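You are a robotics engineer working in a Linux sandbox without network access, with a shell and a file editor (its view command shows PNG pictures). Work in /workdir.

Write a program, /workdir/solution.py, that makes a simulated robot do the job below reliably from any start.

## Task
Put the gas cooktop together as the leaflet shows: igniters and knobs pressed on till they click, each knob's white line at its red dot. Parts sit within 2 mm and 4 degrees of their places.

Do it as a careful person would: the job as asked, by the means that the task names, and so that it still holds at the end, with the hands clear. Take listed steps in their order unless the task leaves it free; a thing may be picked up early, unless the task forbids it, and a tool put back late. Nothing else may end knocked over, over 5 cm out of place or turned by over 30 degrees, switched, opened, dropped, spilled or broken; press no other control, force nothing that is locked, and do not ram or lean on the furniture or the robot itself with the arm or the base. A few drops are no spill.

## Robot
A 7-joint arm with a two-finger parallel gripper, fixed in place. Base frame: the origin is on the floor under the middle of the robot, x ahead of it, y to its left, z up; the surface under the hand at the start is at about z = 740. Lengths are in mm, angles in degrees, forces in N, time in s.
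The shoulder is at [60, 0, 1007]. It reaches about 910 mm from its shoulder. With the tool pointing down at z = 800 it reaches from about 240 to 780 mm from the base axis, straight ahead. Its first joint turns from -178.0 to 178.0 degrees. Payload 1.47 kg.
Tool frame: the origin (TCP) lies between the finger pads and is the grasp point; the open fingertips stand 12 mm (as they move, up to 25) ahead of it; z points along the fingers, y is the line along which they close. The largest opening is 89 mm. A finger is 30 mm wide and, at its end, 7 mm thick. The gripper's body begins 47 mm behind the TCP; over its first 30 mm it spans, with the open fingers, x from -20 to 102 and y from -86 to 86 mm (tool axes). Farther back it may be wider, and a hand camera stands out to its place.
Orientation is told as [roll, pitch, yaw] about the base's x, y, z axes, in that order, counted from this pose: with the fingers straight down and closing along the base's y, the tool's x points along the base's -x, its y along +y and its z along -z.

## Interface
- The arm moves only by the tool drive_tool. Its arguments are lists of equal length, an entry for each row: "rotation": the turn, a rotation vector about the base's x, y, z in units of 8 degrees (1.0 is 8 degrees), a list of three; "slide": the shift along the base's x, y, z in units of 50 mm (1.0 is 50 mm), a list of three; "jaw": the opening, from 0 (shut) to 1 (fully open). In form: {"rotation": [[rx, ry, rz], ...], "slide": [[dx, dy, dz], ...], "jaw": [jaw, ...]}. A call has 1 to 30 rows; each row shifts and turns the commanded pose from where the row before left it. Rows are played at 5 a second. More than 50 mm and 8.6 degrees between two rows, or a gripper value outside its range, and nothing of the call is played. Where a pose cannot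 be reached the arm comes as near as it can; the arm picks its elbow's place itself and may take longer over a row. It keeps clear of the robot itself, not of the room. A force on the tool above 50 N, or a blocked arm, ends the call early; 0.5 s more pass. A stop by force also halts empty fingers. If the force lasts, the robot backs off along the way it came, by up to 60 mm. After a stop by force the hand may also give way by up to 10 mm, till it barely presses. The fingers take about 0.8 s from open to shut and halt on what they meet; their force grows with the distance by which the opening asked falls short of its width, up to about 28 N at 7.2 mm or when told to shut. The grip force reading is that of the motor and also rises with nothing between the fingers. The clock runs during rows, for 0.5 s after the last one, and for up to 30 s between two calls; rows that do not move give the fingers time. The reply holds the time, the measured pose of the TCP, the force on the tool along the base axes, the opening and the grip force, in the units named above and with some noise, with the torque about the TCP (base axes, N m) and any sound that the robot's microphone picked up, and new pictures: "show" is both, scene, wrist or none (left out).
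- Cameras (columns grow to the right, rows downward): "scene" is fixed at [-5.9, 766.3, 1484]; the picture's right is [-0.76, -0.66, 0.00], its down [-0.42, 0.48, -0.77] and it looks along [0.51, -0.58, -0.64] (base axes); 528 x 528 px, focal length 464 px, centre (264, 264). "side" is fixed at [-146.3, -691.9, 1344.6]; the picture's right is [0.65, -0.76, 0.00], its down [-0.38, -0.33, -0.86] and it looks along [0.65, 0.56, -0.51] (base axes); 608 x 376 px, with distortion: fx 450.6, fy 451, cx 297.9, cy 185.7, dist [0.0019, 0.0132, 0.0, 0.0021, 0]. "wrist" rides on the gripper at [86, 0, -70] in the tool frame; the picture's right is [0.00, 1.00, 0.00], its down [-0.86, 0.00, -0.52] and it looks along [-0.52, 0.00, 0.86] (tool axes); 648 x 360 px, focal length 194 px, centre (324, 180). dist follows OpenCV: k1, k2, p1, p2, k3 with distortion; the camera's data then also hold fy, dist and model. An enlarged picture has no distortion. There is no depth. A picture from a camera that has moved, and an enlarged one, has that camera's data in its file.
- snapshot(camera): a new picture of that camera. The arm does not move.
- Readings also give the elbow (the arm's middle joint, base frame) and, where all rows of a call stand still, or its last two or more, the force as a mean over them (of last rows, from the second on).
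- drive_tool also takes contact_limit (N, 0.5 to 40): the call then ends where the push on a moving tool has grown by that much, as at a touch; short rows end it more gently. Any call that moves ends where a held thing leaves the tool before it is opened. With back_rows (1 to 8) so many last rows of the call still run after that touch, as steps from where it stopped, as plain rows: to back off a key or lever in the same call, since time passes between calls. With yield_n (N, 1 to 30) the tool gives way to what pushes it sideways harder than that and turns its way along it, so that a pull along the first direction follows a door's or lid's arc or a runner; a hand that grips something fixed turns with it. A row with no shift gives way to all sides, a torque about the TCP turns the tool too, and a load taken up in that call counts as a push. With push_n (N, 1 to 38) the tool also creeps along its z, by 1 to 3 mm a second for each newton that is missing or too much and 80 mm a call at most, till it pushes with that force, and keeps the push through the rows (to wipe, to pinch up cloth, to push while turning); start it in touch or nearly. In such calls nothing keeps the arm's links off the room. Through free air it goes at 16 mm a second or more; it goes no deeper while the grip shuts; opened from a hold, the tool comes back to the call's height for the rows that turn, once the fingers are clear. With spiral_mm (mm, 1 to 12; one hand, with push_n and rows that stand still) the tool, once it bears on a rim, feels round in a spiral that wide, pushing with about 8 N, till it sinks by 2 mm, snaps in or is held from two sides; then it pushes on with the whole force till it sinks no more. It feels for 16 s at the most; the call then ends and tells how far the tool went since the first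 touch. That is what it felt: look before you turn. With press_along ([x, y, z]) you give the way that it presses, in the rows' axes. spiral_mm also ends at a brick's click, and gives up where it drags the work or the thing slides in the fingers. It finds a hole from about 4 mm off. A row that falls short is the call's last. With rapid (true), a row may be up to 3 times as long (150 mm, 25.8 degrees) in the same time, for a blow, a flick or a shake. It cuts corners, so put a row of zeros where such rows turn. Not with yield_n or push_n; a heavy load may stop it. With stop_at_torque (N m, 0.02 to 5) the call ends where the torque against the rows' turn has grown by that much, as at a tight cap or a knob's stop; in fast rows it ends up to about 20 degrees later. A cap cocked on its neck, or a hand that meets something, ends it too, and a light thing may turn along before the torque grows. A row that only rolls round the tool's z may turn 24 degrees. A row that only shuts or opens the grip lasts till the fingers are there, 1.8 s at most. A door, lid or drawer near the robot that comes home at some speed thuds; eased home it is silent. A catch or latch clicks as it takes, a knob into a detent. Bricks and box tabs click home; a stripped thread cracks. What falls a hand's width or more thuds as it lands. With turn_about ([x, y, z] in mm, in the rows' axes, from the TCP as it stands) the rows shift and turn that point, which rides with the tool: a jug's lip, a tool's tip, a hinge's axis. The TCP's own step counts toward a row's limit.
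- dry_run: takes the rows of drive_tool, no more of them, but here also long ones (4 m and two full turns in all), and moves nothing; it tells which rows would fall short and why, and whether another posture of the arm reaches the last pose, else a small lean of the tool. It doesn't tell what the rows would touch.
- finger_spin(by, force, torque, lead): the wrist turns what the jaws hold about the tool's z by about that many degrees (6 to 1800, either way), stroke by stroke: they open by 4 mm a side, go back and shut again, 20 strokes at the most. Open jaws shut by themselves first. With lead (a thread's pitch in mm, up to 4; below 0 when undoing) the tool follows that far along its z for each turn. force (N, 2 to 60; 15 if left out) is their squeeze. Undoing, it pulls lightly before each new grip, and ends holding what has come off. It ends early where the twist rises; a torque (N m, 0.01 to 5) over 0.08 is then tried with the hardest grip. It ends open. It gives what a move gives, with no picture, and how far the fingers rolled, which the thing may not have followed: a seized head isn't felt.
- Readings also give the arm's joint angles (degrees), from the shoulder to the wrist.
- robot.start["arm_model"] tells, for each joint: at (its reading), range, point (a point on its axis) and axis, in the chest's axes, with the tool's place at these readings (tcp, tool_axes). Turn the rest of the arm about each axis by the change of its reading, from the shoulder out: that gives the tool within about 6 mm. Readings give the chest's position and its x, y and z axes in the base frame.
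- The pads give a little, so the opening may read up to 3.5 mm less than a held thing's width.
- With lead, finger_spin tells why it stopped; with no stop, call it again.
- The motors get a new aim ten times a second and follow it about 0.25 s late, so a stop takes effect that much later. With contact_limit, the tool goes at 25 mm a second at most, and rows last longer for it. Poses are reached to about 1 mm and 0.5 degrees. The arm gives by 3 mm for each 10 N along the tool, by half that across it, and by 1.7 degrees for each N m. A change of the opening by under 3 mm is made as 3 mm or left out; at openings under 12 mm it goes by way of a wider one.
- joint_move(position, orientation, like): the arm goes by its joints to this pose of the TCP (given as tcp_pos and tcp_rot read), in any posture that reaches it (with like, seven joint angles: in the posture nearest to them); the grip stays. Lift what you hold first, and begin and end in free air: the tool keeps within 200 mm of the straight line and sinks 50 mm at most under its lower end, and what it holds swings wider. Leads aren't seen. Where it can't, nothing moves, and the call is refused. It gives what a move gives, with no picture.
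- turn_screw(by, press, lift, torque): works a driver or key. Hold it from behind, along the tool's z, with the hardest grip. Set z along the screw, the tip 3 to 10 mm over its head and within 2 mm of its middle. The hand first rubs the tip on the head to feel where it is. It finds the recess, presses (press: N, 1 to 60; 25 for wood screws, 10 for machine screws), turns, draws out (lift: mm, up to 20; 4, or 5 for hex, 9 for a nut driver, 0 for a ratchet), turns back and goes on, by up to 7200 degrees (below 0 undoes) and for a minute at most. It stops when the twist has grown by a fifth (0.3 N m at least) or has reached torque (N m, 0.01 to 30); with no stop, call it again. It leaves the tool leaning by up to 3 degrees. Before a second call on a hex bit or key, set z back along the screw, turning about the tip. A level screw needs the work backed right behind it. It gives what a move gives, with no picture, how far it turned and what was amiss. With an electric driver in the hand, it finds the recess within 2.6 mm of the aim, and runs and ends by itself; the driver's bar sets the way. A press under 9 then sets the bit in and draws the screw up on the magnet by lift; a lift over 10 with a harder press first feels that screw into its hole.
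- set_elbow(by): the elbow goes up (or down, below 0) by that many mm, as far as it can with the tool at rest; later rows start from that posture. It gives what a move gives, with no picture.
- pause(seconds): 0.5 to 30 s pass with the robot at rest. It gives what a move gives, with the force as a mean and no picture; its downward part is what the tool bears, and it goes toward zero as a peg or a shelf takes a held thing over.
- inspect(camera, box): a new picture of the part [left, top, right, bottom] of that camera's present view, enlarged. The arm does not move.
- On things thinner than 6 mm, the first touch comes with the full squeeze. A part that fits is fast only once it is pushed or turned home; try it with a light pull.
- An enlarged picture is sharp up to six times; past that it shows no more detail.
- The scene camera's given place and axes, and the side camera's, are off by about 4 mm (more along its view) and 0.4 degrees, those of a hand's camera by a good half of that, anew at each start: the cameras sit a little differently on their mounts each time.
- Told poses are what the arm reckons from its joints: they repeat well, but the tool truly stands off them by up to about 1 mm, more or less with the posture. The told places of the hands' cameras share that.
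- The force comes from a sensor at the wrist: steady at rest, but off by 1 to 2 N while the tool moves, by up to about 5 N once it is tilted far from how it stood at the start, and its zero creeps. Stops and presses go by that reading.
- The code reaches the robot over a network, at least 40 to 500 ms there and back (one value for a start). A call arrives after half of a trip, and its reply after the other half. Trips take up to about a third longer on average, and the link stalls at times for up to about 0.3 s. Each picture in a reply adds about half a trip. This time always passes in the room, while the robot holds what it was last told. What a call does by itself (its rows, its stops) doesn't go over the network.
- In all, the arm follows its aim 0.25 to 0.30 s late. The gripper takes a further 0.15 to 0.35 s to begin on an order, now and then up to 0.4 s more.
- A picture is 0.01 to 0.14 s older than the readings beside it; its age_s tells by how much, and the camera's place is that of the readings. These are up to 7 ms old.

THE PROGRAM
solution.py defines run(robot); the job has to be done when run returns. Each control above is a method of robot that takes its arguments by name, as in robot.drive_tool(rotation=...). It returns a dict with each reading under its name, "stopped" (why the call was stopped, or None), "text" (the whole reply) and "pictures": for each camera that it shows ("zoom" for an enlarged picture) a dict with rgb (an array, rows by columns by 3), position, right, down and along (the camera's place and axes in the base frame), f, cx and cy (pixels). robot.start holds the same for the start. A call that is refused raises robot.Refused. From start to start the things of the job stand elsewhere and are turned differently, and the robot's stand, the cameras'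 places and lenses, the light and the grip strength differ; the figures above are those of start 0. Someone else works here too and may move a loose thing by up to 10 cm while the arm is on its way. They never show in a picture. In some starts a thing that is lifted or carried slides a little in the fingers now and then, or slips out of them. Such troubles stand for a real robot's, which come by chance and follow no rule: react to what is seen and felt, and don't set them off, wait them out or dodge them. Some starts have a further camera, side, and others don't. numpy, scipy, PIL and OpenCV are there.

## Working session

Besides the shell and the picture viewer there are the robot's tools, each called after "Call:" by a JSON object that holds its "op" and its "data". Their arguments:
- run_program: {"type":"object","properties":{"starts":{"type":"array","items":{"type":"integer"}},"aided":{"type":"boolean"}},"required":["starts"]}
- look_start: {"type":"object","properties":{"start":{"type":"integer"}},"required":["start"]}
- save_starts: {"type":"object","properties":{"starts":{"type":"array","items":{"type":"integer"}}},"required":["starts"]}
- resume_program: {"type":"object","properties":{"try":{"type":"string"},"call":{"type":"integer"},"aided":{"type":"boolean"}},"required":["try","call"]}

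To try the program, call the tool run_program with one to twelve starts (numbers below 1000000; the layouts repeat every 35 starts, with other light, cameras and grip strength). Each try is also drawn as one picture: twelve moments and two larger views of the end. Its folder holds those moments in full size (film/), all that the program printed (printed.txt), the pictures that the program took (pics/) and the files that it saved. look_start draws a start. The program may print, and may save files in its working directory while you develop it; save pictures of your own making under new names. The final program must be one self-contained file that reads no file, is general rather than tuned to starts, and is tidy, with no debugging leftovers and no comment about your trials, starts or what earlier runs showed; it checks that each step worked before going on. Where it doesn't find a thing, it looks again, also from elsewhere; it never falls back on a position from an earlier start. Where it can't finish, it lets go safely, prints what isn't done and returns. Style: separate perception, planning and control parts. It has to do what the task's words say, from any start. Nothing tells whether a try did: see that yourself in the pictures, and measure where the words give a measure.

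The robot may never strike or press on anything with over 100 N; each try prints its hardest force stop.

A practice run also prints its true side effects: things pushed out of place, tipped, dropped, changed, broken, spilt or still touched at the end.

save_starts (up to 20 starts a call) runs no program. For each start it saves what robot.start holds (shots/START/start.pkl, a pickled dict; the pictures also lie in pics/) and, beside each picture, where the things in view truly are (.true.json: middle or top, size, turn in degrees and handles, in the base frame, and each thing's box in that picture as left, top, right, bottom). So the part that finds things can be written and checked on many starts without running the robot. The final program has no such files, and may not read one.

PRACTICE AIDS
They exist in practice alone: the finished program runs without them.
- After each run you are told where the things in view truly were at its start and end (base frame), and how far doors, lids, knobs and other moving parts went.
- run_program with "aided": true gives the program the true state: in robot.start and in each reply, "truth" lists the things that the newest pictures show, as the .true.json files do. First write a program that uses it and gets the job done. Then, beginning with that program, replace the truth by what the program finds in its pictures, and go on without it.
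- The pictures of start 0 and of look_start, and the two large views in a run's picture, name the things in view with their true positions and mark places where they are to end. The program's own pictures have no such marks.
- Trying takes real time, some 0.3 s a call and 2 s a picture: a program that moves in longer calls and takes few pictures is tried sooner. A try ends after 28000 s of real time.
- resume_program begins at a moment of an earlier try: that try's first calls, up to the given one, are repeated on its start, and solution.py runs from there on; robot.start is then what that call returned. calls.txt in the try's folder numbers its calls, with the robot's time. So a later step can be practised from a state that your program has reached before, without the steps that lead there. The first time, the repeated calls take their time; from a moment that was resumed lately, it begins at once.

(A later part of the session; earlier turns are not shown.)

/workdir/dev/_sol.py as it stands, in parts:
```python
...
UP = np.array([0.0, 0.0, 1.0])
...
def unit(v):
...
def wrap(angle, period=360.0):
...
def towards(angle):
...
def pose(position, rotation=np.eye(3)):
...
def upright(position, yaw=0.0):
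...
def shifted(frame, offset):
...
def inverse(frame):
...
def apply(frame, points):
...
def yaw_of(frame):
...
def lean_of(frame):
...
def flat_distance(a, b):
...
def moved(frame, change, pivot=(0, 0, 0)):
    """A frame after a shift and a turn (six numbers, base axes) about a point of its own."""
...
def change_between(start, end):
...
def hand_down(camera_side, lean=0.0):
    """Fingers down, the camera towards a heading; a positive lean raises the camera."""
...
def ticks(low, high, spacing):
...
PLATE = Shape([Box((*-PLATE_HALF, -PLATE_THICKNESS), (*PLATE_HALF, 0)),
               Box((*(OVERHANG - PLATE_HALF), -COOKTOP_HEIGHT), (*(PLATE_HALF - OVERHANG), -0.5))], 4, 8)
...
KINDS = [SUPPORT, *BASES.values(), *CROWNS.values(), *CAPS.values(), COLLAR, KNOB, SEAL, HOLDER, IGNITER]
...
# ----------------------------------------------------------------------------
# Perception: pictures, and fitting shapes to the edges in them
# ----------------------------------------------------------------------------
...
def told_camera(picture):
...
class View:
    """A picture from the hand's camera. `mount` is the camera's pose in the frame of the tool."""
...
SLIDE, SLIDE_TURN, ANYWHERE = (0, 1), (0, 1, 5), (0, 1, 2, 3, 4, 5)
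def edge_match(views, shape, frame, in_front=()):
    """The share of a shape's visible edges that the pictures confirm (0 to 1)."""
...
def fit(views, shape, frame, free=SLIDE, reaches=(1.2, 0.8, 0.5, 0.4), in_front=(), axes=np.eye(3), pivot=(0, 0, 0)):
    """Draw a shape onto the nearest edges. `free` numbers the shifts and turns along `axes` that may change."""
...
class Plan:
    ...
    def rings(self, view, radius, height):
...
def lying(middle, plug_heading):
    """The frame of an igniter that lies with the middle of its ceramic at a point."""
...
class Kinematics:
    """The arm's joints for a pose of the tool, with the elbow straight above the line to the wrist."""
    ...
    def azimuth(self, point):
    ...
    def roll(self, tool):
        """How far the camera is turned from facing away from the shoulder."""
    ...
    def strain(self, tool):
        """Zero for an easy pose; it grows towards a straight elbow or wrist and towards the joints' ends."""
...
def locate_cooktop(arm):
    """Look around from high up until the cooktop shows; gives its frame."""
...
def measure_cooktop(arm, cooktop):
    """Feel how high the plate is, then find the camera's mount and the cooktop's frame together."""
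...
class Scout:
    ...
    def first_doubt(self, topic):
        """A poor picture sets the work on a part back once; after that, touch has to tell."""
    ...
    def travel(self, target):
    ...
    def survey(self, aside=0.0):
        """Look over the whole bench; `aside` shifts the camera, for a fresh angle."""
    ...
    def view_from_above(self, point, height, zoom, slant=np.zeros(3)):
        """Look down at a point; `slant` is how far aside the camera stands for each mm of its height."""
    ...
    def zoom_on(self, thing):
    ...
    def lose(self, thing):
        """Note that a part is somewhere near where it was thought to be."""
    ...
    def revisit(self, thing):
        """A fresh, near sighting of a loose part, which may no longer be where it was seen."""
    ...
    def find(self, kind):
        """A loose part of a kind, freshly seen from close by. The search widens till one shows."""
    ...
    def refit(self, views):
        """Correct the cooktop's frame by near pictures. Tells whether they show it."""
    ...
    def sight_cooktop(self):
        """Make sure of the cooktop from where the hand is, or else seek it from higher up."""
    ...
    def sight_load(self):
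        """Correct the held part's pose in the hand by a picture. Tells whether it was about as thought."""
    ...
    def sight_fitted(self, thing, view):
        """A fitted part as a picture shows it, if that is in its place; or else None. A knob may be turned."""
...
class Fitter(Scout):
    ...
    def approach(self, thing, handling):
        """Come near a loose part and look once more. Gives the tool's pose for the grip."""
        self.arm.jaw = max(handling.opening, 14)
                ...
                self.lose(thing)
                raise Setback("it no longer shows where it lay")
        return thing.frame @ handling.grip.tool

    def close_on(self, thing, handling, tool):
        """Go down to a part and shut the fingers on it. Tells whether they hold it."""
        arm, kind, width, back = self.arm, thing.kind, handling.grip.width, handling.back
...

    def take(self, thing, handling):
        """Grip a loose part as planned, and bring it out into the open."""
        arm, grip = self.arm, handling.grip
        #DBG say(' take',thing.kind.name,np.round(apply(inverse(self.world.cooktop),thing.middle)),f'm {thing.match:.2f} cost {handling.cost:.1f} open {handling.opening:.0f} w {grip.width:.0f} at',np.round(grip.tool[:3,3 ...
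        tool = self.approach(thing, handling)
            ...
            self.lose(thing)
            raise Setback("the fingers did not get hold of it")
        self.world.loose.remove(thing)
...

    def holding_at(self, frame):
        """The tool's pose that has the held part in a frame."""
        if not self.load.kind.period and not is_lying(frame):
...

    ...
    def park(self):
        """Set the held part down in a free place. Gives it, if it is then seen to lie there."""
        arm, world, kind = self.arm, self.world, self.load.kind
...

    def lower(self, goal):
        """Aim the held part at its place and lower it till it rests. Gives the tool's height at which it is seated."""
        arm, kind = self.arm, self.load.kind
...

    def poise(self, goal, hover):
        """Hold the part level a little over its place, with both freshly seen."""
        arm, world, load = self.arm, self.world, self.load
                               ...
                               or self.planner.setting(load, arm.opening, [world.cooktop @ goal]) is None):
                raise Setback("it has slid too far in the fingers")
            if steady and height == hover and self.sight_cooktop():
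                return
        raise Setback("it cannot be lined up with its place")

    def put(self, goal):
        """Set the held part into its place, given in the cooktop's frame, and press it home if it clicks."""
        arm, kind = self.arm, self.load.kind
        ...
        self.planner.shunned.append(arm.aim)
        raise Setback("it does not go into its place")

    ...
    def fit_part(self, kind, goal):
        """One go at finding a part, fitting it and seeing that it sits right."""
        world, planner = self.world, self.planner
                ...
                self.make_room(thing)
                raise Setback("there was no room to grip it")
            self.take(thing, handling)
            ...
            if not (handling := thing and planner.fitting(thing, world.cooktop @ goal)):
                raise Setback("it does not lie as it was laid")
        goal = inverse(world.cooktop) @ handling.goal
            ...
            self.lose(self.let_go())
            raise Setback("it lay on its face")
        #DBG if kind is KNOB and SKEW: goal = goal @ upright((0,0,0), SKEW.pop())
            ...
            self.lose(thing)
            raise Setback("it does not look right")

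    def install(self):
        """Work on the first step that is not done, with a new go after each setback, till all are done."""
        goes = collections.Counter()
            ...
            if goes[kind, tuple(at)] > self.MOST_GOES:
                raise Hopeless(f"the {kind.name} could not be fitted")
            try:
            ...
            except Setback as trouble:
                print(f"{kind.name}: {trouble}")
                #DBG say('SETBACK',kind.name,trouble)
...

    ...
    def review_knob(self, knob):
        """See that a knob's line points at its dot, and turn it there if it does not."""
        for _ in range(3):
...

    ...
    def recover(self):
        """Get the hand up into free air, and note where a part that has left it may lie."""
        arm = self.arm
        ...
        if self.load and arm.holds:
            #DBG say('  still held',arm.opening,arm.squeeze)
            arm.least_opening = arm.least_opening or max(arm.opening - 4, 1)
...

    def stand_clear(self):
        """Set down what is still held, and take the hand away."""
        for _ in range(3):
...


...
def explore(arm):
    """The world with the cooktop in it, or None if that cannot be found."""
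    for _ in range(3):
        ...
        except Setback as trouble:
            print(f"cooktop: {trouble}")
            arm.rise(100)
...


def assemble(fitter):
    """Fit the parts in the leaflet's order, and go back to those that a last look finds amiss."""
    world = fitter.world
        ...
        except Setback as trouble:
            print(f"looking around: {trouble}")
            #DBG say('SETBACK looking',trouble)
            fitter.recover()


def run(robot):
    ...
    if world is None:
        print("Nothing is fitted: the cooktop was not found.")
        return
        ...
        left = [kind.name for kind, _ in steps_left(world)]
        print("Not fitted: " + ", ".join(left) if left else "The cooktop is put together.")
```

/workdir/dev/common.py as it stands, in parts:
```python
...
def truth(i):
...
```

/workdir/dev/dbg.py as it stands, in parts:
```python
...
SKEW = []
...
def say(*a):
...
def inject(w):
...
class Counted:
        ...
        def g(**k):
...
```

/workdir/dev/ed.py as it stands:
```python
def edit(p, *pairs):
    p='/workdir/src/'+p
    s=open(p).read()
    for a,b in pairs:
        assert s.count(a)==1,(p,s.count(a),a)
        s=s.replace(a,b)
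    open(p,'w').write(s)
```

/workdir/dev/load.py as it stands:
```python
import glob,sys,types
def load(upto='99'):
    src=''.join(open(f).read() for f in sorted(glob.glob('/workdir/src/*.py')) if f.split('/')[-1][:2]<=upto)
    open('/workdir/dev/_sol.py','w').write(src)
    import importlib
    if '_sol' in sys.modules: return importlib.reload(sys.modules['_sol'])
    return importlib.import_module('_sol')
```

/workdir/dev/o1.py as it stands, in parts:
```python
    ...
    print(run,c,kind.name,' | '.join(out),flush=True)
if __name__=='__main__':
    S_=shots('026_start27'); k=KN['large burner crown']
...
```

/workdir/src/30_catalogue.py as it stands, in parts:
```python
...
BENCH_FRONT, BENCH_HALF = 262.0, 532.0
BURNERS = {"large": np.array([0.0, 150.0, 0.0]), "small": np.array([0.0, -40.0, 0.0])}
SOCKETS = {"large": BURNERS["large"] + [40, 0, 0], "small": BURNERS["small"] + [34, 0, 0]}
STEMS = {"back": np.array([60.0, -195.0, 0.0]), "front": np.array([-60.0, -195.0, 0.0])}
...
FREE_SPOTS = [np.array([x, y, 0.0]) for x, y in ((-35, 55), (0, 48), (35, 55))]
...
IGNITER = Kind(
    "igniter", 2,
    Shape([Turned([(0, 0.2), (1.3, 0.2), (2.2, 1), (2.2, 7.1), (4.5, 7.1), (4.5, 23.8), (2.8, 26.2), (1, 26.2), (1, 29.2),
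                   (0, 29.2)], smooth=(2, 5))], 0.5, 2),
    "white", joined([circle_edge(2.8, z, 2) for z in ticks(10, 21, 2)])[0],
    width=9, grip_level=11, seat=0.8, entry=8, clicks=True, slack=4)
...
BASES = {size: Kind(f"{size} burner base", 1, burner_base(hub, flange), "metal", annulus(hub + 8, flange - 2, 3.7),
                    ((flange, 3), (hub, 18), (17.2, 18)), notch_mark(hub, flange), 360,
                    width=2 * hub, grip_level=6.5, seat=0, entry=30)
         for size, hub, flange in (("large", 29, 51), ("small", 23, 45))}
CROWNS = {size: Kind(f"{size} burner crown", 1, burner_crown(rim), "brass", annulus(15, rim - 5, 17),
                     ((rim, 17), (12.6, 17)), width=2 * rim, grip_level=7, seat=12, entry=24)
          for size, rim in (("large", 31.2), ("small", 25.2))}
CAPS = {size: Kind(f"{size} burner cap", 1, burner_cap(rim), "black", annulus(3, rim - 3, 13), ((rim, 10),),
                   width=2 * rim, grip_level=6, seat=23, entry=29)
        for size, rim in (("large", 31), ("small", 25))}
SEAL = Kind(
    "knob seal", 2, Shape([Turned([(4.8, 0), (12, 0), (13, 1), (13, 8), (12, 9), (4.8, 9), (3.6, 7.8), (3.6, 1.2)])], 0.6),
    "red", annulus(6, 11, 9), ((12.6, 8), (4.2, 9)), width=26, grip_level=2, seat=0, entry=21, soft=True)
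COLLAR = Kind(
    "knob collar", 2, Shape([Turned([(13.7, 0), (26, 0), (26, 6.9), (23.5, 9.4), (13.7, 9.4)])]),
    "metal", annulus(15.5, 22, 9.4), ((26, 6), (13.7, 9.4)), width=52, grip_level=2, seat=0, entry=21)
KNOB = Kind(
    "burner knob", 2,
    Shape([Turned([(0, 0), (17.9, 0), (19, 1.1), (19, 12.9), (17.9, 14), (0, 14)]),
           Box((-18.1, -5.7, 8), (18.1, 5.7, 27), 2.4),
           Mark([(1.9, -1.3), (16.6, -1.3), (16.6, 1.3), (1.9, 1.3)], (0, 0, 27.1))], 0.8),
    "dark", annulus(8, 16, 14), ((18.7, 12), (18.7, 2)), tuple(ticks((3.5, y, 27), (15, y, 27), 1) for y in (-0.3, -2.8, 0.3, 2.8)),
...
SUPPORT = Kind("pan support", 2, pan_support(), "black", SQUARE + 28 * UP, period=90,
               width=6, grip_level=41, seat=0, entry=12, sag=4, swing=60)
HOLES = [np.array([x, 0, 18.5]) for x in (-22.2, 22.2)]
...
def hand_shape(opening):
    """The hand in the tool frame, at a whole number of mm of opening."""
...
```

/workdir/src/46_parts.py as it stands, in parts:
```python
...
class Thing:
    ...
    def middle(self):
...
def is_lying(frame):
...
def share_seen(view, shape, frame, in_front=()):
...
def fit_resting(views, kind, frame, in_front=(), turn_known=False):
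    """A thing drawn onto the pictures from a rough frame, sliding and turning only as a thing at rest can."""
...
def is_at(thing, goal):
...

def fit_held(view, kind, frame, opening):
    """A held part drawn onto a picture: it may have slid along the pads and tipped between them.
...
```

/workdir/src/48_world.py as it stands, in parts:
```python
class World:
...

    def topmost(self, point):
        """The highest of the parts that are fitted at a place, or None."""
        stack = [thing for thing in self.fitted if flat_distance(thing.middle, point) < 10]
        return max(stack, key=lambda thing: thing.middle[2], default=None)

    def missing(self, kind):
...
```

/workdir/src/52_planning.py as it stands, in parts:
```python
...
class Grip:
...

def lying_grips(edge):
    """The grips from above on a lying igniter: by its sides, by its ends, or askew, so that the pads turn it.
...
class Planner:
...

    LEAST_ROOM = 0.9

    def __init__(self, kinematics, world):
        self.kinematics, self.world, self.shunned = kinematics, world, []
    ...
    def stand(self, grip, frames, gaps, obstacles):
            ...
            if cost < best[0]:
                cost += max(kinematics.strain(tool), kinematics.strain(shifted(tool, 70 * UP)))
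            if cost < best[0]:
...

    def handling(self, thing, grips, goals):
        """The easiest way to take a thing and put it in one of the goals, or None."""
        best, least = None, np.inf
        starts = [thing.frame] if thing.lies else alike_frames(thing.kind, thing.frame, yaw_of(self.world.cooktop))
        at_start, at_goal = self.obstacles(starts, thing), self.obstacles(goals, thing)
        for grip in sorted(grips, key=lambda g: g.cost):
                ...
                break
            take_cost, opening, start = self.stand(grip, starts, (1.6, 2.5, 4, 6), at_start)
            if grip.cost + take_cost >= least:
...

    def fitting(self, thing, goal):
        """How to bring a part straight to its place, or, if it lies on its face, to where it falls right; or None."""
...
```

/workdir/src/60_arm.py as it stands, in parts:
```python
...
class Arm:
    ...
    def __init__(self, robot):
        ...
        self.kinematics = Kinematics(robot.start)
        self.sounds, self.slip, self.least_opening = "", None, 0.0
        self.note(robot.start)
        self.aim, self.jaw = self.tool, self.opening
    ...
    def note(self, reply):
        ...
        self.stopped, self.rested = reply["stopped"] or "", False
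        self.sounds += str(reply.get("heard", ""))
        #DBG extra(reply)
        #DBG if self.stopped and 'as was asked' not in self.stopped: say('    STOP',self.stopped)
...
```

```bash
cd /workdir/dev; cat > /tmp/e.py <<'EOF'
import sys; sys.path.insert(0,'/workdir/dev')
from ed import edit
edit('30_catalogue.py',("sag=4, swing=60)","sag=4, swing=95)"))
edit('46_parts.py',('''def fit_held(view''','''def base_turn(view, base, in_front):
    """How far a fitted burner base has turned from its frame; zero unless its notch clearly shows so."""
    shape, angles = base.kind.shape, ticks(-6, 6, 0.5)
    frame = fit([view], shape, base.frame, SLIDE, (1.5, 1, 0.6), in_front)
    matches = np.array([edge_match([view], shape, frame @ upright((0, 0, 0), angle), in_front) for angle in angles])
    return angles[(matches + 0.05 * (angles == 0)).argmax()]


def fit_held(view'''))
edit('48_world.py',('''    def topmost(self, point):
        """The highest of the parts that are fitted at a place, or None."""
        stack = [thing for thing in self.fitted if flat_distance(thing.middle, point) < 10]
        return max(stack, key=lambda thing: thing.middle[2], default=None)
''','''    def stack(self, at):
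        """The parts that are fitted at a place of the cooktop, by their kinds, from the bottom up."""
        things = [thing for thing in self.fitted if flat_distance(thing.middle, apply(self.cooktop, at)) < 10]
        return {thing.kind: thing for thing in sorted(things, key=lambda thing: thing.frame[2, 3])}
'''))
edit('52_planning.py',
('''def lying_grips(edge):''','''def dragging_grips():
    """The grips near a pan support's corners, which do to slide it but not to lift it."""
    return [Grip(fingertips_at(np.array([x, 0.25 * lean - 45, 19]), hand_down(90, lean), 6), 6, (lean / 25) ** 2)
            for x in (-76.5, 76.5) for lean in (0, 10, 20, 30, 40)]


def rim_touches(kind):
    """Where the shut fingers stand just outside a burner base's rim, between the arms of its pan support."""
    return [Grip(fingertips_at((kind.rings[0][0] + 10) * towards(side) + UP, hand_down(side + across), 0), 0)
            for side in (45, 135, 225, 315) for across in (-90, 90)]


def lying_grips(edge):'''),
("kinematics.strain(shifted(tool, 70 * UP))","kinematics.strain(shifted(tool, 120 * UP))"),
('''    def handling(self, thing, grips, goals):
        """The easiest way to take a thing and put it in one of the goals, or None."""
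        best, least = None, np.inf
        starts = [thing.frame] if thing.lies else alike_frames(thing.kind, thing.frame, yaw_of(self.world.cooktop))
''','''    def handling(self, thing, grips, goals):
        """The easiest way to take a thing and put it in one of the goals, or None."""
        best, least = None, np.inf
        starts = [thing.frame] if thing.lies else alike_frames(thing.kind, thing.frame, yaw_of(self.world.cooktop))
'''),
('''    def fitting(self, thing, goal):''','''    def reaching(self, thing, frame, grips):
        """The easiest way to grip a thing that stands in a frame and is not to be lifted; or None."""
        frames, handlings = alike_frames(thing.kind, frame, yaw_of(self.world.cooktop)), []
        obstacles = self.obstacles(frames, thing)
        for grip in sorted(grips, key=lambda g: g.cost):
            if all(grip.cost < handling.cost for handling in handlings):
                cost, opening, start = self.stand(grip, frames, self.FINGER_GAPS, obstacles)
                handlings += [Handling(grip, opening, start, start, grip.cost + cost)] if cost < np.inf else []
        return min(handlings, key=lambda handling: handling.cost, default=None)

    def drawing_near(self, thing):
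        """The free slide over the bench that brings a thing nearest to the robot; or None."""
        world, radius = self.world, thing.kind.shape.radius
        skin = apply(thing.frame, thing.kind.shape.skin)
        shifts = [length * towards(yaw_of(world.cooktop) + side) for length in (120, 80, 40) for side in range(100, 261, 20)]
        for shift in sorted(shifts, key=lambda s: flat_distance(thing.middle + s, self.kinematics.shoulder)):
            x, y, _ = apply(inverse(world.cooktop), thing.middle + shift)
            if (x > radius - BENCH_FRONT and abs(y) < BENCH_HALF - radius
                    and all(world.gaps(skin + part, thing).min() > 4 for part in ticks(shift / 8, shift, 15))):
                return shift
        return None

    def fitting(self, thing, goal):'''),
("    LEAST_ROOM = 0.9\n","    LEAST_ROOM = 0.9\n    FINGER_GAPS = (1.6, 2.5, 4, 6)\n"),
("self.stand(grip, starts, (1.6, 2.5, 4, 6), at_start)","self.stand(grip, starts, self.FINGER_GAPS, at_start)"))
edit('60_arm.py',
('''        self.sounds, self.slip, self.least_opening = "", None, 0.0
''','''        self.sounds, self.popped, self.slip, self.least_opening = "", False, None, 0.0
'''),
('''        self.sounds += str(reply.get("heard", ""))
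''','''        heard = str(reply.get("heard", ""))
        self.sounds += heard
        self.popped = self.popped or "pop" in heard
'''))
EOF
python /tmp/e.py; cp ../src/72_job.py /tmp/72_old.py
cat > ../src/72_job.py <<'EOF'
# ----------------------------------------------------------------------------
# Control: handling the parts
# ----------------------------------------------------------------------------

class Handler(Scout):
    """Takes parts, carries them, sets them down and presses them home."""

    MOST_TIP = 10.0
    HARDEST_PUSH = 47.0

    def __init__(self, arm, world):
        super().__init__(arm, world)
        self.planner = Planner(arm.kinematics, world)

    def come_over(self, handling):
        self.arm.jaw = max(handling.opening, 14)
        self.travel(shifted(handling.tool, 55 * handling.back))

    def approach(self, thing, handling):
        """Come near a loose part and look once more. Gives the tool's pose for the grip."""
        self.come_over(handling)
        thing.frame, screens = handling.start, self.world.screens(thing)
        view = self.zoom_on(thing)
        if share_seen(view, *thing.body, screens) > 0.5:
            seen = fit_resting([view], thing.kind, thing.frame, screens, turn_known=True)
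            #DBG say('  again',round(seen.match,2),np.round(change_between(thing.frame,seen.frame)[[0,1,5]],1))
            if seen.match > 0.65 * thing.match:
                thing.frame = seen.frame
            elif self.first_doubt("loose"):
                self.lose(thing)
                raise Setback("it no longer shows where it lay")
        return thing.frame @ handling.grip.tool

    def close_on(self, thing, handling, tool):
        """Go down to a part and shut the fingers on it. Tells whether they hold it."""
        arm, kind, width, back = self.arm, thing.kind, handling.grip.width, handling.back
        arm.jaw = handling.opening
        arm.glide(shifted(tool, 32 * back))
        met = arm.touch(shifted(tool, 5 * back), 3, 2) or arm.touch(shifted(tool, -3 * thing.lies * back))
        #DBG say('  down',met,np.round(change_between(tool,arm.tool)[:3],1))
        if met and (arm.tool - tool)[:3, 3] @ back > 2.5:
            return False
        if kind.soft:
            return arm.pinch(width)
        arm.set_jaw(0)
        #DBG say('  shut',arm.opening,arm.squeeze)
        return (6 if thing.lies else width - 4) < arm.opening < width + 2

    def back_off(self, handling):
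        """Open the fingers and leave the way they came."""
        self.arm.relax()
        self.arm.set_jaw(handling.opening)
        self.arm.glide(shifted(self.arm.aim, 55 * handling.back))

    def take(self, thing, handling):
        """Grip a loose part as planned, and bring it out into the open."""
        arm, grip = self.arm, handling.grip
        #DBG say(' take',thing.kind.name,np.round(apply(inverse(self.world.cooktop),thing.middle)),f'm {thing.match:.2f} cost {handling.cost:.1f} open {handling.opening:.0f} w {grip.width:.0f} at',np.round(grip.tool[:3,3]),'lean',round(180-lean_of(handling.tool)),'roll',round(self.kinematics.roll(handling.tool)),round(self.kinematics.roll(handling.goal@grip.tool)))
        tool = self.approach(thing, handling)
        if not self.close_on(thing, handling, tool):
            self.back_off(handling)
            self.planner.shunned.append(tool)
            self.lose(thing)
            raise Setback("the fingers did not get hold of it")
        self.world.loose.remove(thing)
        self.load = Thing(thing.kind, held_frame(thing, grip, arm.tool, arm.opening))
        arm.least_opening = 4 if thing.lies else arm.opening - 4
        way = self.planner.way_out(arm.aim, self.skin, handling.back)
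        if not way and not thing.lies and lean_of(thing.frame) > 4:
            way = [shifted(arm.aim, 20 * unit(thing.frame[:3, 2] + UP))]
        arm.follow(paced([arm.aim, *way], 5) if way else [])
        #DBG inject(self)

    def holding_at(self, frame):
        """The tool's pose that has the held part in a frame."""
        if not self.load.kind.period and not is_lying(frame):
            frame = frame @ upright((0, 0, 0), -yaw_of(inverse(self.arm.aim @ self.load.frame) @ frame))
        return frame @ inverse(self.load.frame)

    def let_go(self):
        arm = self.arm
        thing = Thing(self.load.kind, arm.tool @ self.load.frame)
        self.load, arm.least_opening = None, 0.0
        arm.relax()
        arm.set_jaw(max(arm.opening + 7, 15))
        arm.rise(55)
        return thing

    def set_down(self):
        """Lower the held part onto a free place. One that dangles lands on its low end and pivots between the pads."""
        arm, world, kind = self.arm, self.world, self.load.kind
        held = Thing(kind, arm.aim @ self.load.frame)
        dangles = kind.swing and lean_of(held.frame) > self.MOST_TIP
        stages = levelling(self.load.frame, arm.aim, arm.opening) if dangles else [self.load.frame]
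        places = self.planner.parking_places(held)
        place = self.planner.setting(Thing(kind, stages[-1]), arm.opening, places) if places else None
        if place is None:
            spot = places[0][:3, 3] if places else apply(world.cooktop, FREE_SPOTS[1])
            place = pose(spot, (arm.aim @ stages[-1])[:3, :3])
            hand = apply(inverse(stages[-1]), hand_shape(round(arm.opening)).skin)
            place[2, 3] += world.floor_under(spot) - apply(place, np.r_[kind.shape.skin, hand])[:, 2].min()
        tool = place @ inverse(stages[-1])
        low_end = kind.shape.skin[apply(tool @ stages[0], kind.shape.skin)[:, 2].argmin()]
        way = [shifted(tool, apply(place, low_end) - apply(tool @ stage, low_end) - UP) for stage in stages]
        self.travel(shifted(way[0], (13 + kind.swing) * UP))
        arm.touch(shifted(arm.aim, -(20 + kind.swing) * UP))
        #DBG say('  landed',np.round(change_between(way[0],arm.tool)[:3],1))
        if dangles:
            arm.play(paced([arm.aim, *way[1:]], 3), contact_limit=20)
            #DBG say('  flat',np.round(change_between(way[-1],arm.tool)[:3],1),arm.force); arm.look()
            self.load.frame = stages[-1]

    def park(self):
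        """Set the held part down in a free place. Gives it, if it is then seen to lie there."""
        arm, world, kind = self.arm, self.world, self.load.kind
        self.set_down()
        thing = self.let_go()
        if world.floor_under(thing.middle) > world.bench:
            self.refit([arm.look()])
        seen = world.levelled([self.zoom_on(thing)], Thing(kind, thing.frame, 0.0))
        #DBG say('  parked',round(seen.match,2),np.round(change_between(thing.frame,seen.frame)[:3],1))
        if seen.match < 0.72:
            self.lose(thing)
            return None
        world.loose.append(seen)
        return seen

    def lower(self, goal):
        """Aim the held part at its place and lower it till it rests. Gives the tool's height at which it is seated."""
        arm, kind = self.arm, self.load.kind
        seated = self.holding_at(self.world.cooktop @ goal)
        gap, level = kind.entry - kind.seat, seated[2, 3]
        arm.follow(paced([arm.aim, shifted(seated, (gap + 7) * UP), shifted(seated, (gap + 2.5) * UP)], 3))
        arm.weigh()
        lag = (arm.aim - arm.tool)[:3, 3] * [1, 1, 0]
        if np.linalg.norm(lag) > 0.7:
            arm.follow([shifted(arm.aim, (lag - UP) / 2)])
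        radii = [1.8, 2.6, 3.6]
        while True:
            met = arm.touch(shifted(arm.aim, (level - kind.sag - 7 - arm.aim[2, 3]) * UP), 4, 1)
            #DBG say('  put',met,np.round(change_between(seated,arm.tool)[:3],1))
            if not met and (beneath := [*self.world.stack(goal[:3, 3]).values()]):
                self.lose(beneath[-1])
                raise Setback(f"the {beneath[-1].kind.name} is no longer there to bear it")
            if arm.tool[2, 3] < level + kind.slack or not radii:
                return level
            while radii and not arm.rub(radii.pop(0)):
                pass

    def poise(self, goal, hover):
        """Hold the part level a little over its place, with both freshly seen."""
        arm, world, load = self.arm, self.world, self.load
        for height in (hover + load.kind.swing, *[hover] * 4):
            self.travel(shifted(world.cooktop @ goal @ inverse(load.frame), height * UP))
            steady = self.sight_load()
            if not steady and (lean_of(arm.tool @ load.frame) > self.MOST_TIP
                               or self.planner.setting(load, arm.opening, [world.cooktop @ goal]) is None):
                raise Setback("it has slid too far in the fingers")
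            if steady and height == hover and self.sight_cooktop():
                return
        raise Setback("it cannot be lined up with its place")

    def put(self, goal):
        """Set the held part into its place, given in the cooktop's frame, and press it home if it clicks."""
        arm, kind = self.arm, self.load.kind
        hover = kind.entry - kind.seat + 7
        for _ in range(3):
            self.poise(goal, hover)
            arm.sounds = ""
            level = self.lower(goal)
            seated = arm.tool[2, 3] < level + kind.slack
            if seated and kind.clicks:
                arm.press(self.HARDEST_PUSH, arm.tool[2, 3] - level + 5)
                #DBG say('  pressed',round(arm.tool[2,3]-level,1),np.round(arm.push),arm.sounds)
            if arm.clicked if kind.clicks else seated:
                return
            arm.glide(shifted(arm.aim, (level + hover - arm.aim[2, 3]) * UP), 5)
        self.planner.shunned.append(arm.aim)
        raise Setback("it does not go into its place")

    def nudge(self, thing, frame, change, grips):
        """Grip a part that stands in a frame, and shift or turn it without lifting it. Tells whether it was gripped."""
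        handling = self.planner.reaching(thing, frame, grips)
        #DBG say(' nudge',thing.kind.name,np.round(change,1),handling and (round(handling.cost,1),handling.opening,round(180-lean_of(handling.tool))))
        if handling is None:
            return False
        self.come_over(handling)
        if gripped := self.close_on(thing, handling, handling.tool):
            frames = [moved(frame, share * change) for share in np.linspace(0, 1, 13)]
            self.arm.play(paced([step @ inverse(frame) @ handling.tool for step in frames], 5))
        self.back_off(handling)
        return gripped

    def press_again(self, thing):
        """Press a fitted part that may have come unclicked. If the fingers do not find it, it counts as lost."""
        arm = self.arm
        if handling := self.planner.reaching(thing, thing.frame, upright_grips(thing.kind, exact=True)):
            self.come_over(handling)
            if self.close_on(thing, handling, handling.tool):
                arm.sounds = ""
                arm.weigh()
                arm.press(self.HARDEST_PUSH, 4)
                #DBG say('  repressed',thing.kind.name,round(arm.tool[2,3]-handling.tool[2,3],1),np.round(arm.push),arm.sounds)
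            else:
                self.lose(thing)
            self.back_off(handling)

    def roll_base(self, base, angle):
        """Turn a fitted burner base, which is too wide to grip, by drawing the shut fingers along its rim."""
        arm, centre = self.arm, base.frame[:3, 3]
        handling = self.planner.reaching(base, base.frame, rim_touches(base.kind))
        #DBG say(' roll',base.kind.name,angle,handling and round(handling.cost,1))
        if handling is None:
            return
        tool, arm.jaw = handling.tool, 0.0
        inward = unit((centre - tool[:3, 3]) * [1, 1, 0])
        self.travel(shifted(tool, 55 * UP))
        arm.set_jaw(0)
        if arm.touch(shifted(tool, -4 * UP), 3, 1.5) and arm.tool[2, 3] < tool[2, 3] + 1.5:
            arm.follow([pose(arm.tool[:3, 3] + 0.8 * UP, tool[:3, :3])])
            if arm.touch(shifted(arm.aim, 9 * inward)):
                arm.follow([shifted(arm.aim, inward)])
                pivot = apply(inverse(arm.aim), centre)
                arm.follow([moved(arm.aim, np.r_[0, 0, 0, step * UP], pivot) for step in ticks(0, angle, 0.6)])
                #DBG say('  rolled',np.round(change_between(tool,arm.tool),1),arm.force)
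            arm.follow([shifted(arm.aim, -5 * inward)])
        arm.rise(55)

    def recover(self):
        """Get the hand up into free air, and note where a part that has left it may lie."""
        arm = self.arm
        with contextlib.suppress(Slipped):
            if arm.tool[2, 3] < self.world.cooktop[2, 3] + 90:
                arm.rise(45)
            arm.straighten()
        if self.load and arm.holds:
            #DBG say('  still held',arm.opening,arm.squeeze)
            arm.least_opening = arm.least_opening or max(arm.opening - 4, 1)
        elif self.load and not arm.least_opening:
            #DBG say('  fell at',np.round(apply(inverse(self.world.cooktop),apply(arm.slip @ self.load.frame,(0,0,0)))),arm.sounds[-12:])
            self.lose(Thing(self.load.kind, arm.slip @ self.load.frame))
            self.load = None

    def stand_clear(self):
        """Set down what is still held, and take the hand away."""
        cooktop = self.world.cooktop
        for _ in range(3):
            try:
                if self.load:
                    self.park()
                self.travel(pose(apply(cooktop, (-120, 0, 220)), hand_down(yaw_of(cooktop))))
                return
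            except Setback:
                self.recover()


# ----------------------------------------------------------------------------
# The job
# ----------------------------------------------------------------------------

STEPS = ([(IGNITER, at) for at in SOCKETS.values()]
         + [(parts[size], at) for parts in (BASES, CROWNS, CAPS) for size, at in BURNERS.items()]
         + [(kind, at) for kind in (SEAL, COLLAR, KNOB) for at in STEMS.values()]
         + [(SUPPORT, at) for at in BURNERS.values()])


class Fitter(Handler):
    """Goes through the leaflet's steps, and looks over the work at the end."""

    MOST_GOES = 10
    MOST_TURN, MOST_SHIFT = 2.2, 1.5

    @property
    def steps_left(self):
        return [(kind, at) for kind, at in STEPS if kind not in self.world.stack(at)]

    def make_room(self, thing):
        """Draw a pan support nearer, or move a neighbour of a hemmed-in part out of the way."""
        if thing.kind is SUPPORT and (shift := self.planner.drawing_near(thing)) is not None:
            if self.nudge(thing, thing.frame, np.r_[shift, 0, 0, 0], dragging_grips()):
                thing.frame = shifted(thing.frame, shift)
                return
        other = self.planner.in_the_way(thing)
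        other = other and self.revisit(other)
        if handling := other and self.planner.parking(other):
            self.take(other, handling)
            self.park()
        else:
            thing.match /= 2

    def secure(self):
        """A pop tells that some part has come unclicked: press them all again."""
        if self.arm.popped:
            for thing in [thing for thing in self.world.fitted if thing.kind.clicks]:
                self.press_again(thing)
            self.arm.popped = False

    def fit_part(self, kind, goal):
        """One go at finding a part, fitting it and seeing that it sits right."""
        world, planner = self.world, self.planner
        if self.load:
            self.sight_load()
            self.park()
        self.secure()
        thing = self.find(kind)
        if thing.kind is kind and not kind.clicks and is_at(thing, world.cooktop @ goal):
            world.loose.remove(thing)
            world.fitted.append(Thing(kind, world.cooktop @ goal))
            return
        handling = planner.fitting(thing, world.cooktop @ goal)
        if handling is None:
            if not (handling := planner.parking(thing)):
                self.make_room(thing)
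                raise Setback("there was no room to grip it")
            self.take(thing, handling)
            thing = self.park()
            if not (handling := thing and planner.fitting(thing, world.cooktop @ goal)):
                raise Setback("it does not lie as it was laid")
        goal = inverse(world.cooktop) @ handling.goal
        self.take(thing, handling)
        if thing.kind.righted:
            self.travel(handling.goal @ handling.grip.tool)
            self.lose(self.let_go())
            raise Setback("it lay on its face")
        #DBG if kind is KNOB and SKEW: goal = goal @ upright((0,0,0), SKEW.pop())
        self.put(goal)
        self.let_go()
        thing = Thing(kind, world.cooktop @ goal)
        world.fitted.append(thing)
        #DBG if kind.clicks: self.sight_fitted(thing, self.zoom_on(thing))
        if not kind.clicks and not self.sight_fitted(thing, self.zoom_on(thing)):
            self.lose(thing)
            raise Setback("it does not look right")

    def install(self):
        """Work on the first step that is not done, with a new go after each setback, till all are done."""
        goes = collections.Counter()
        while steps := self.steps_left:
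            kind, at = steps[0]
            goes[kind, tuple(at)] += 1
            if goes[kind, tuple(at)] > self.MOST_GOES:
                raise Hopeless(f"the {kind.name} could not be fitted")
            try:
                self.fit_part(kind, pose(at + kind.seat * UP))
                self.doubts.clear()
            except Setback as trouble:
                print(f"{kind.name}: {trouble}")
                #DBG say('SETBACK',kind.name,trouble)
                self.recover()

    def review_burner(self, size):
        """See that a burner's parts are still in their places, and put right a base or cap that has crept."""
        world, stack = self.world, self.world.stack(BURNERS[size])
        base, cap, support = stack[BASES[size]], stack[CAPS[size]], stack[SUPPORT]
        for goes_left in (3, 2, 1, 0):
            view = self.view_from_above(base.frame[:3, 3], 260, 2)
            self.refit([view])
            seen = {thing: self.sight_fitted(thing, view) for thing in (cap, support)}
            if amiss := [thing for thing in seen if seen[thing] is None]:
                for thing in amiss:
                    self.lose(thing)
                return
            askew, aside = base_turn(view, base, world.screens(base)), (seen[cap].middle - cap.middle)[:2]
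            #DBG say('  burner',size,askew,np.round(aside,1))
            if goes_left and abs(askew) > self.MOST_TURN:
                self.roll_base(base, -1.5 * askew)
            elif goes_left and np.linalg.norm(aside) > self.MOST_SHIFT:
                self.nudge(cap, seen[cap].frame, np.r_[-aside, 0, 0, 0, 0], upright_grips(cap.kind, exact=True))
            else:
                return

    def review_knob(self, knob):
        """See that a knob's line points at its dot, and turn it there if it does not."""
        for _ in range(3):
            seen = self.sight_fitted(knob, self.view_from_above(knob.middle, 200, 3))
            askew = seen and wrap(yaw_of(seen.frame) - yaw_of(knob.frame))
            if not seen or abs(askew) < self.MOST_TURN:
                return
            self.nudge(knob, seen.frame, np.r_[0, 0, 0, -askew * UP], upright_grips(KNOB, exact=True))

    def assemble(self):
        """Fit the parts in the leaflet's order, and go back to those that a last look finds amiss."""
        for _ in range(4):
            try:
                if not self.world.loose and not self.world.fitted:
                    self.survey()
                self.install()
                self.secure()
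                for size in BURNERS:
                    self.review_burner(size)
                for knob in [thing for thing in self.world.fitted if thing.kind is KNOB]:
                    self.review_knob(knob)
                if not self.steps_left and not self.arm.popped:
                    return
            except Setback as trouble:
                print(f"looking around: {trouble}")
                #DBG say('SETBACK looking',trouble)
                self.recover()
        raise Hopeless("the last look still finds something amiss")


def explore(arm):
    """The world with the cooktop in it, or None if that cannot be found."""
    for _ in range(3):
        try:
            return World(measure_cooktop(arm, locate_cooktop(arm)))
        except Setback as trouble:
            print(f"cooktop: {trouble}")
            arm.rise(100)
    return None


def run(robot):
    arm = Arm(robot)
    world = explore(arm)
    if world is None:
        print("Nothing is fitted: the cooktop was not found.")
        return
    fitter = Fitter(arm, world)
    try:
        fitter.assemble()
        print("The cooktop is put together.")
    except Hopeless as trouble:
        print(f"Stopped: {trouble}. Not fitted: {', '.join(kind.name for kind, _ in fitter.steps_left) or 'none'}.")
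    finally:
        fitter.stand_clear()
EOF
cd /workdir; ./build.sh
```

```text
(no output)
```

```bash
cd /workdir/dev; cat > p3.py <<'EOF'
from hdr import *
import time,sys,os
from multiprocessing import Pool
def plate(i):
    s=start(i); T=truth(i); K=Kinematics(s)
    sup=[np.array(t['centre']) for t in T if t['name']=='pan support']
    yaw=round(K.azimuth(np.mean(sup,0))/45)*45; B=upright([60,0,0],yaw)
    sc=View(s['pictures']['scene'],told_camera(s['pictures']['scene']),np.eye(4))
    fs=[B@pose([x,y,779.2]) for y in np.arange(-70,71,3) for x in np.arange(450,571,5)]
    f=max(fs,key=lambda f:edge_match([sc],PLATE,f)); return f
def world(i):
    s=start(i); T=truth(i); K=Kinematics(s); W=World(PL[i])
    for t in T:
        k=[k for k in KINDS if k.name==t['name']]
        if not k: continue
        k=k[0]; c=np.array(t['centre'],float)
        f=upright([c[0],c[1],740],t['yaw']+90)
        if k is IGNITER: f=pose([c[0],c[1],751.5]) if c[2]>750 else lying([c[0],c[1],744.5],t['yaw'])
        W.loose.append(Thing(k,f))
    return K,W
def work(i):
    K,W=world(i); out=[]; P=Planner(K,W); rng=np.random.default_rng(i)
    W.loose=[t for t in W.loose if t.kind is SUPPORT]
    W.fitted=[Thing(k,W.cooktop@pose(at+k.seat*UP)) for k,at in STEPS[:-2]]
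    n=bad=drag=0
    for th in list(W.loose):
        f0=th.frame
        for it in range(7):
            for _ in range(200):
                th.frame=shifted(f0,(it>0)*rng.uniform(35,100)*towards(rng.uniform(0,360)))
                l=apply(inverse(W.cooktop),th.middle)
                if it==0 or W.gaps(apply(th.frame,th.kind.shape.skin),th).min()>1 and abs(l[1])<450: break
            goal=W.cooktop@pose(BURNERS['large']); h=P.fitting(th,goal); n+=1
            if h is None and P.parking(th) is None:
                sh=P.drawing_near(th); r=P.reaching(th,th.frame,dragging_grips()); drag+=1
                if sh is None or r is None: out.append(f'{it} FAIL {np.round(l[:2])} d{flat_distance(th.middle,K.shoulder):.0f} {sh is not None} {r is not None}')
                else:
                    th.frame=shifted(th.frame,sh)
                    if P.fitting(th,goal) is None: out.append(f'{it} twice {np.round(l[:2])}')
                    elif it==0: out.append(f'0 drag {np.round(l[:2])} cost {r.cost:.1f}')
            elif it==0 and (h is None or h.cost>3): out.append(f'0 cost {h and round(h.cost,1)}')
        th.frame=f0
    return f'{i} {np.round(PL[i][:2,3])} {drag}/{n} '+' | '.join(out)
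if __name__=='__main__':
    if not os.path.exists('plates2.pkl'):
        with Pool(2) as p: pickle.dump(p.map(plate,range(35)),open('plates2.pkl','wb'))
    PL=pickle.load(open('plates2.pkl','rb'))
    with Pool(2) as p:
        for o in p.imap(work,range(35)): print(o,flush=True)
EOF
export OMP_NUM_THREADS=1 OPENBLAS_NUM_THREADS=1; time python p3.py
```

```text
0 [570.  38.] 1/14 
1 [ 423. -373.] 4/14 
2 [625.  29.] 2/14 
3 [620.  -4.] 2/14 
4 [396. 407.] 0/14 
5 [383. 419.] 0/14 
6 [575.  53.] 2/14 
7 [436. 366.] 0/14 
8 [439. 378.] 0/14 
9 [565.   8.] 0/14 
10 [560.  41.] 0/14 
11 [570.  44.] 0/14 
12 [438. 351.] 0/14 
13 [620. -10.] 0/14 
14 [575.  44.] 0/14 
15 [570. -55.] 0/14 
16 [575.  47.] 0/14 
17 [ 431. -372.] 1/14 2 FAIL [ 303. -441.] d939 True False
18 [415. 366.] 0/14 
19 [452. 365.] 0/14 
20 [408. 402.] 0/14 
21 [565.  32.] 3/14 
22 [570. -61.] 1/14 
23 [459. 351.] 0/14 
24 [ 429. -366.] 1/14 
25 [570.  44.] 0/14 
26 [560. -64.] 1/14 
27 [570.  38.] 0/14 
28 [ 436. -373.] 1/14 
29 [433. 363.] 0/14 
30 [565.  -7.] 0/14 
31 [ 394. -408.] 1/14 
32 [457. 366.] 5/14 0 cost 4.4
33 [570.  41.] 0/14 
34 [565. -16.] 0/14 
real	2m46.108s
user	3m17.498s
sys	0m0.639s
```

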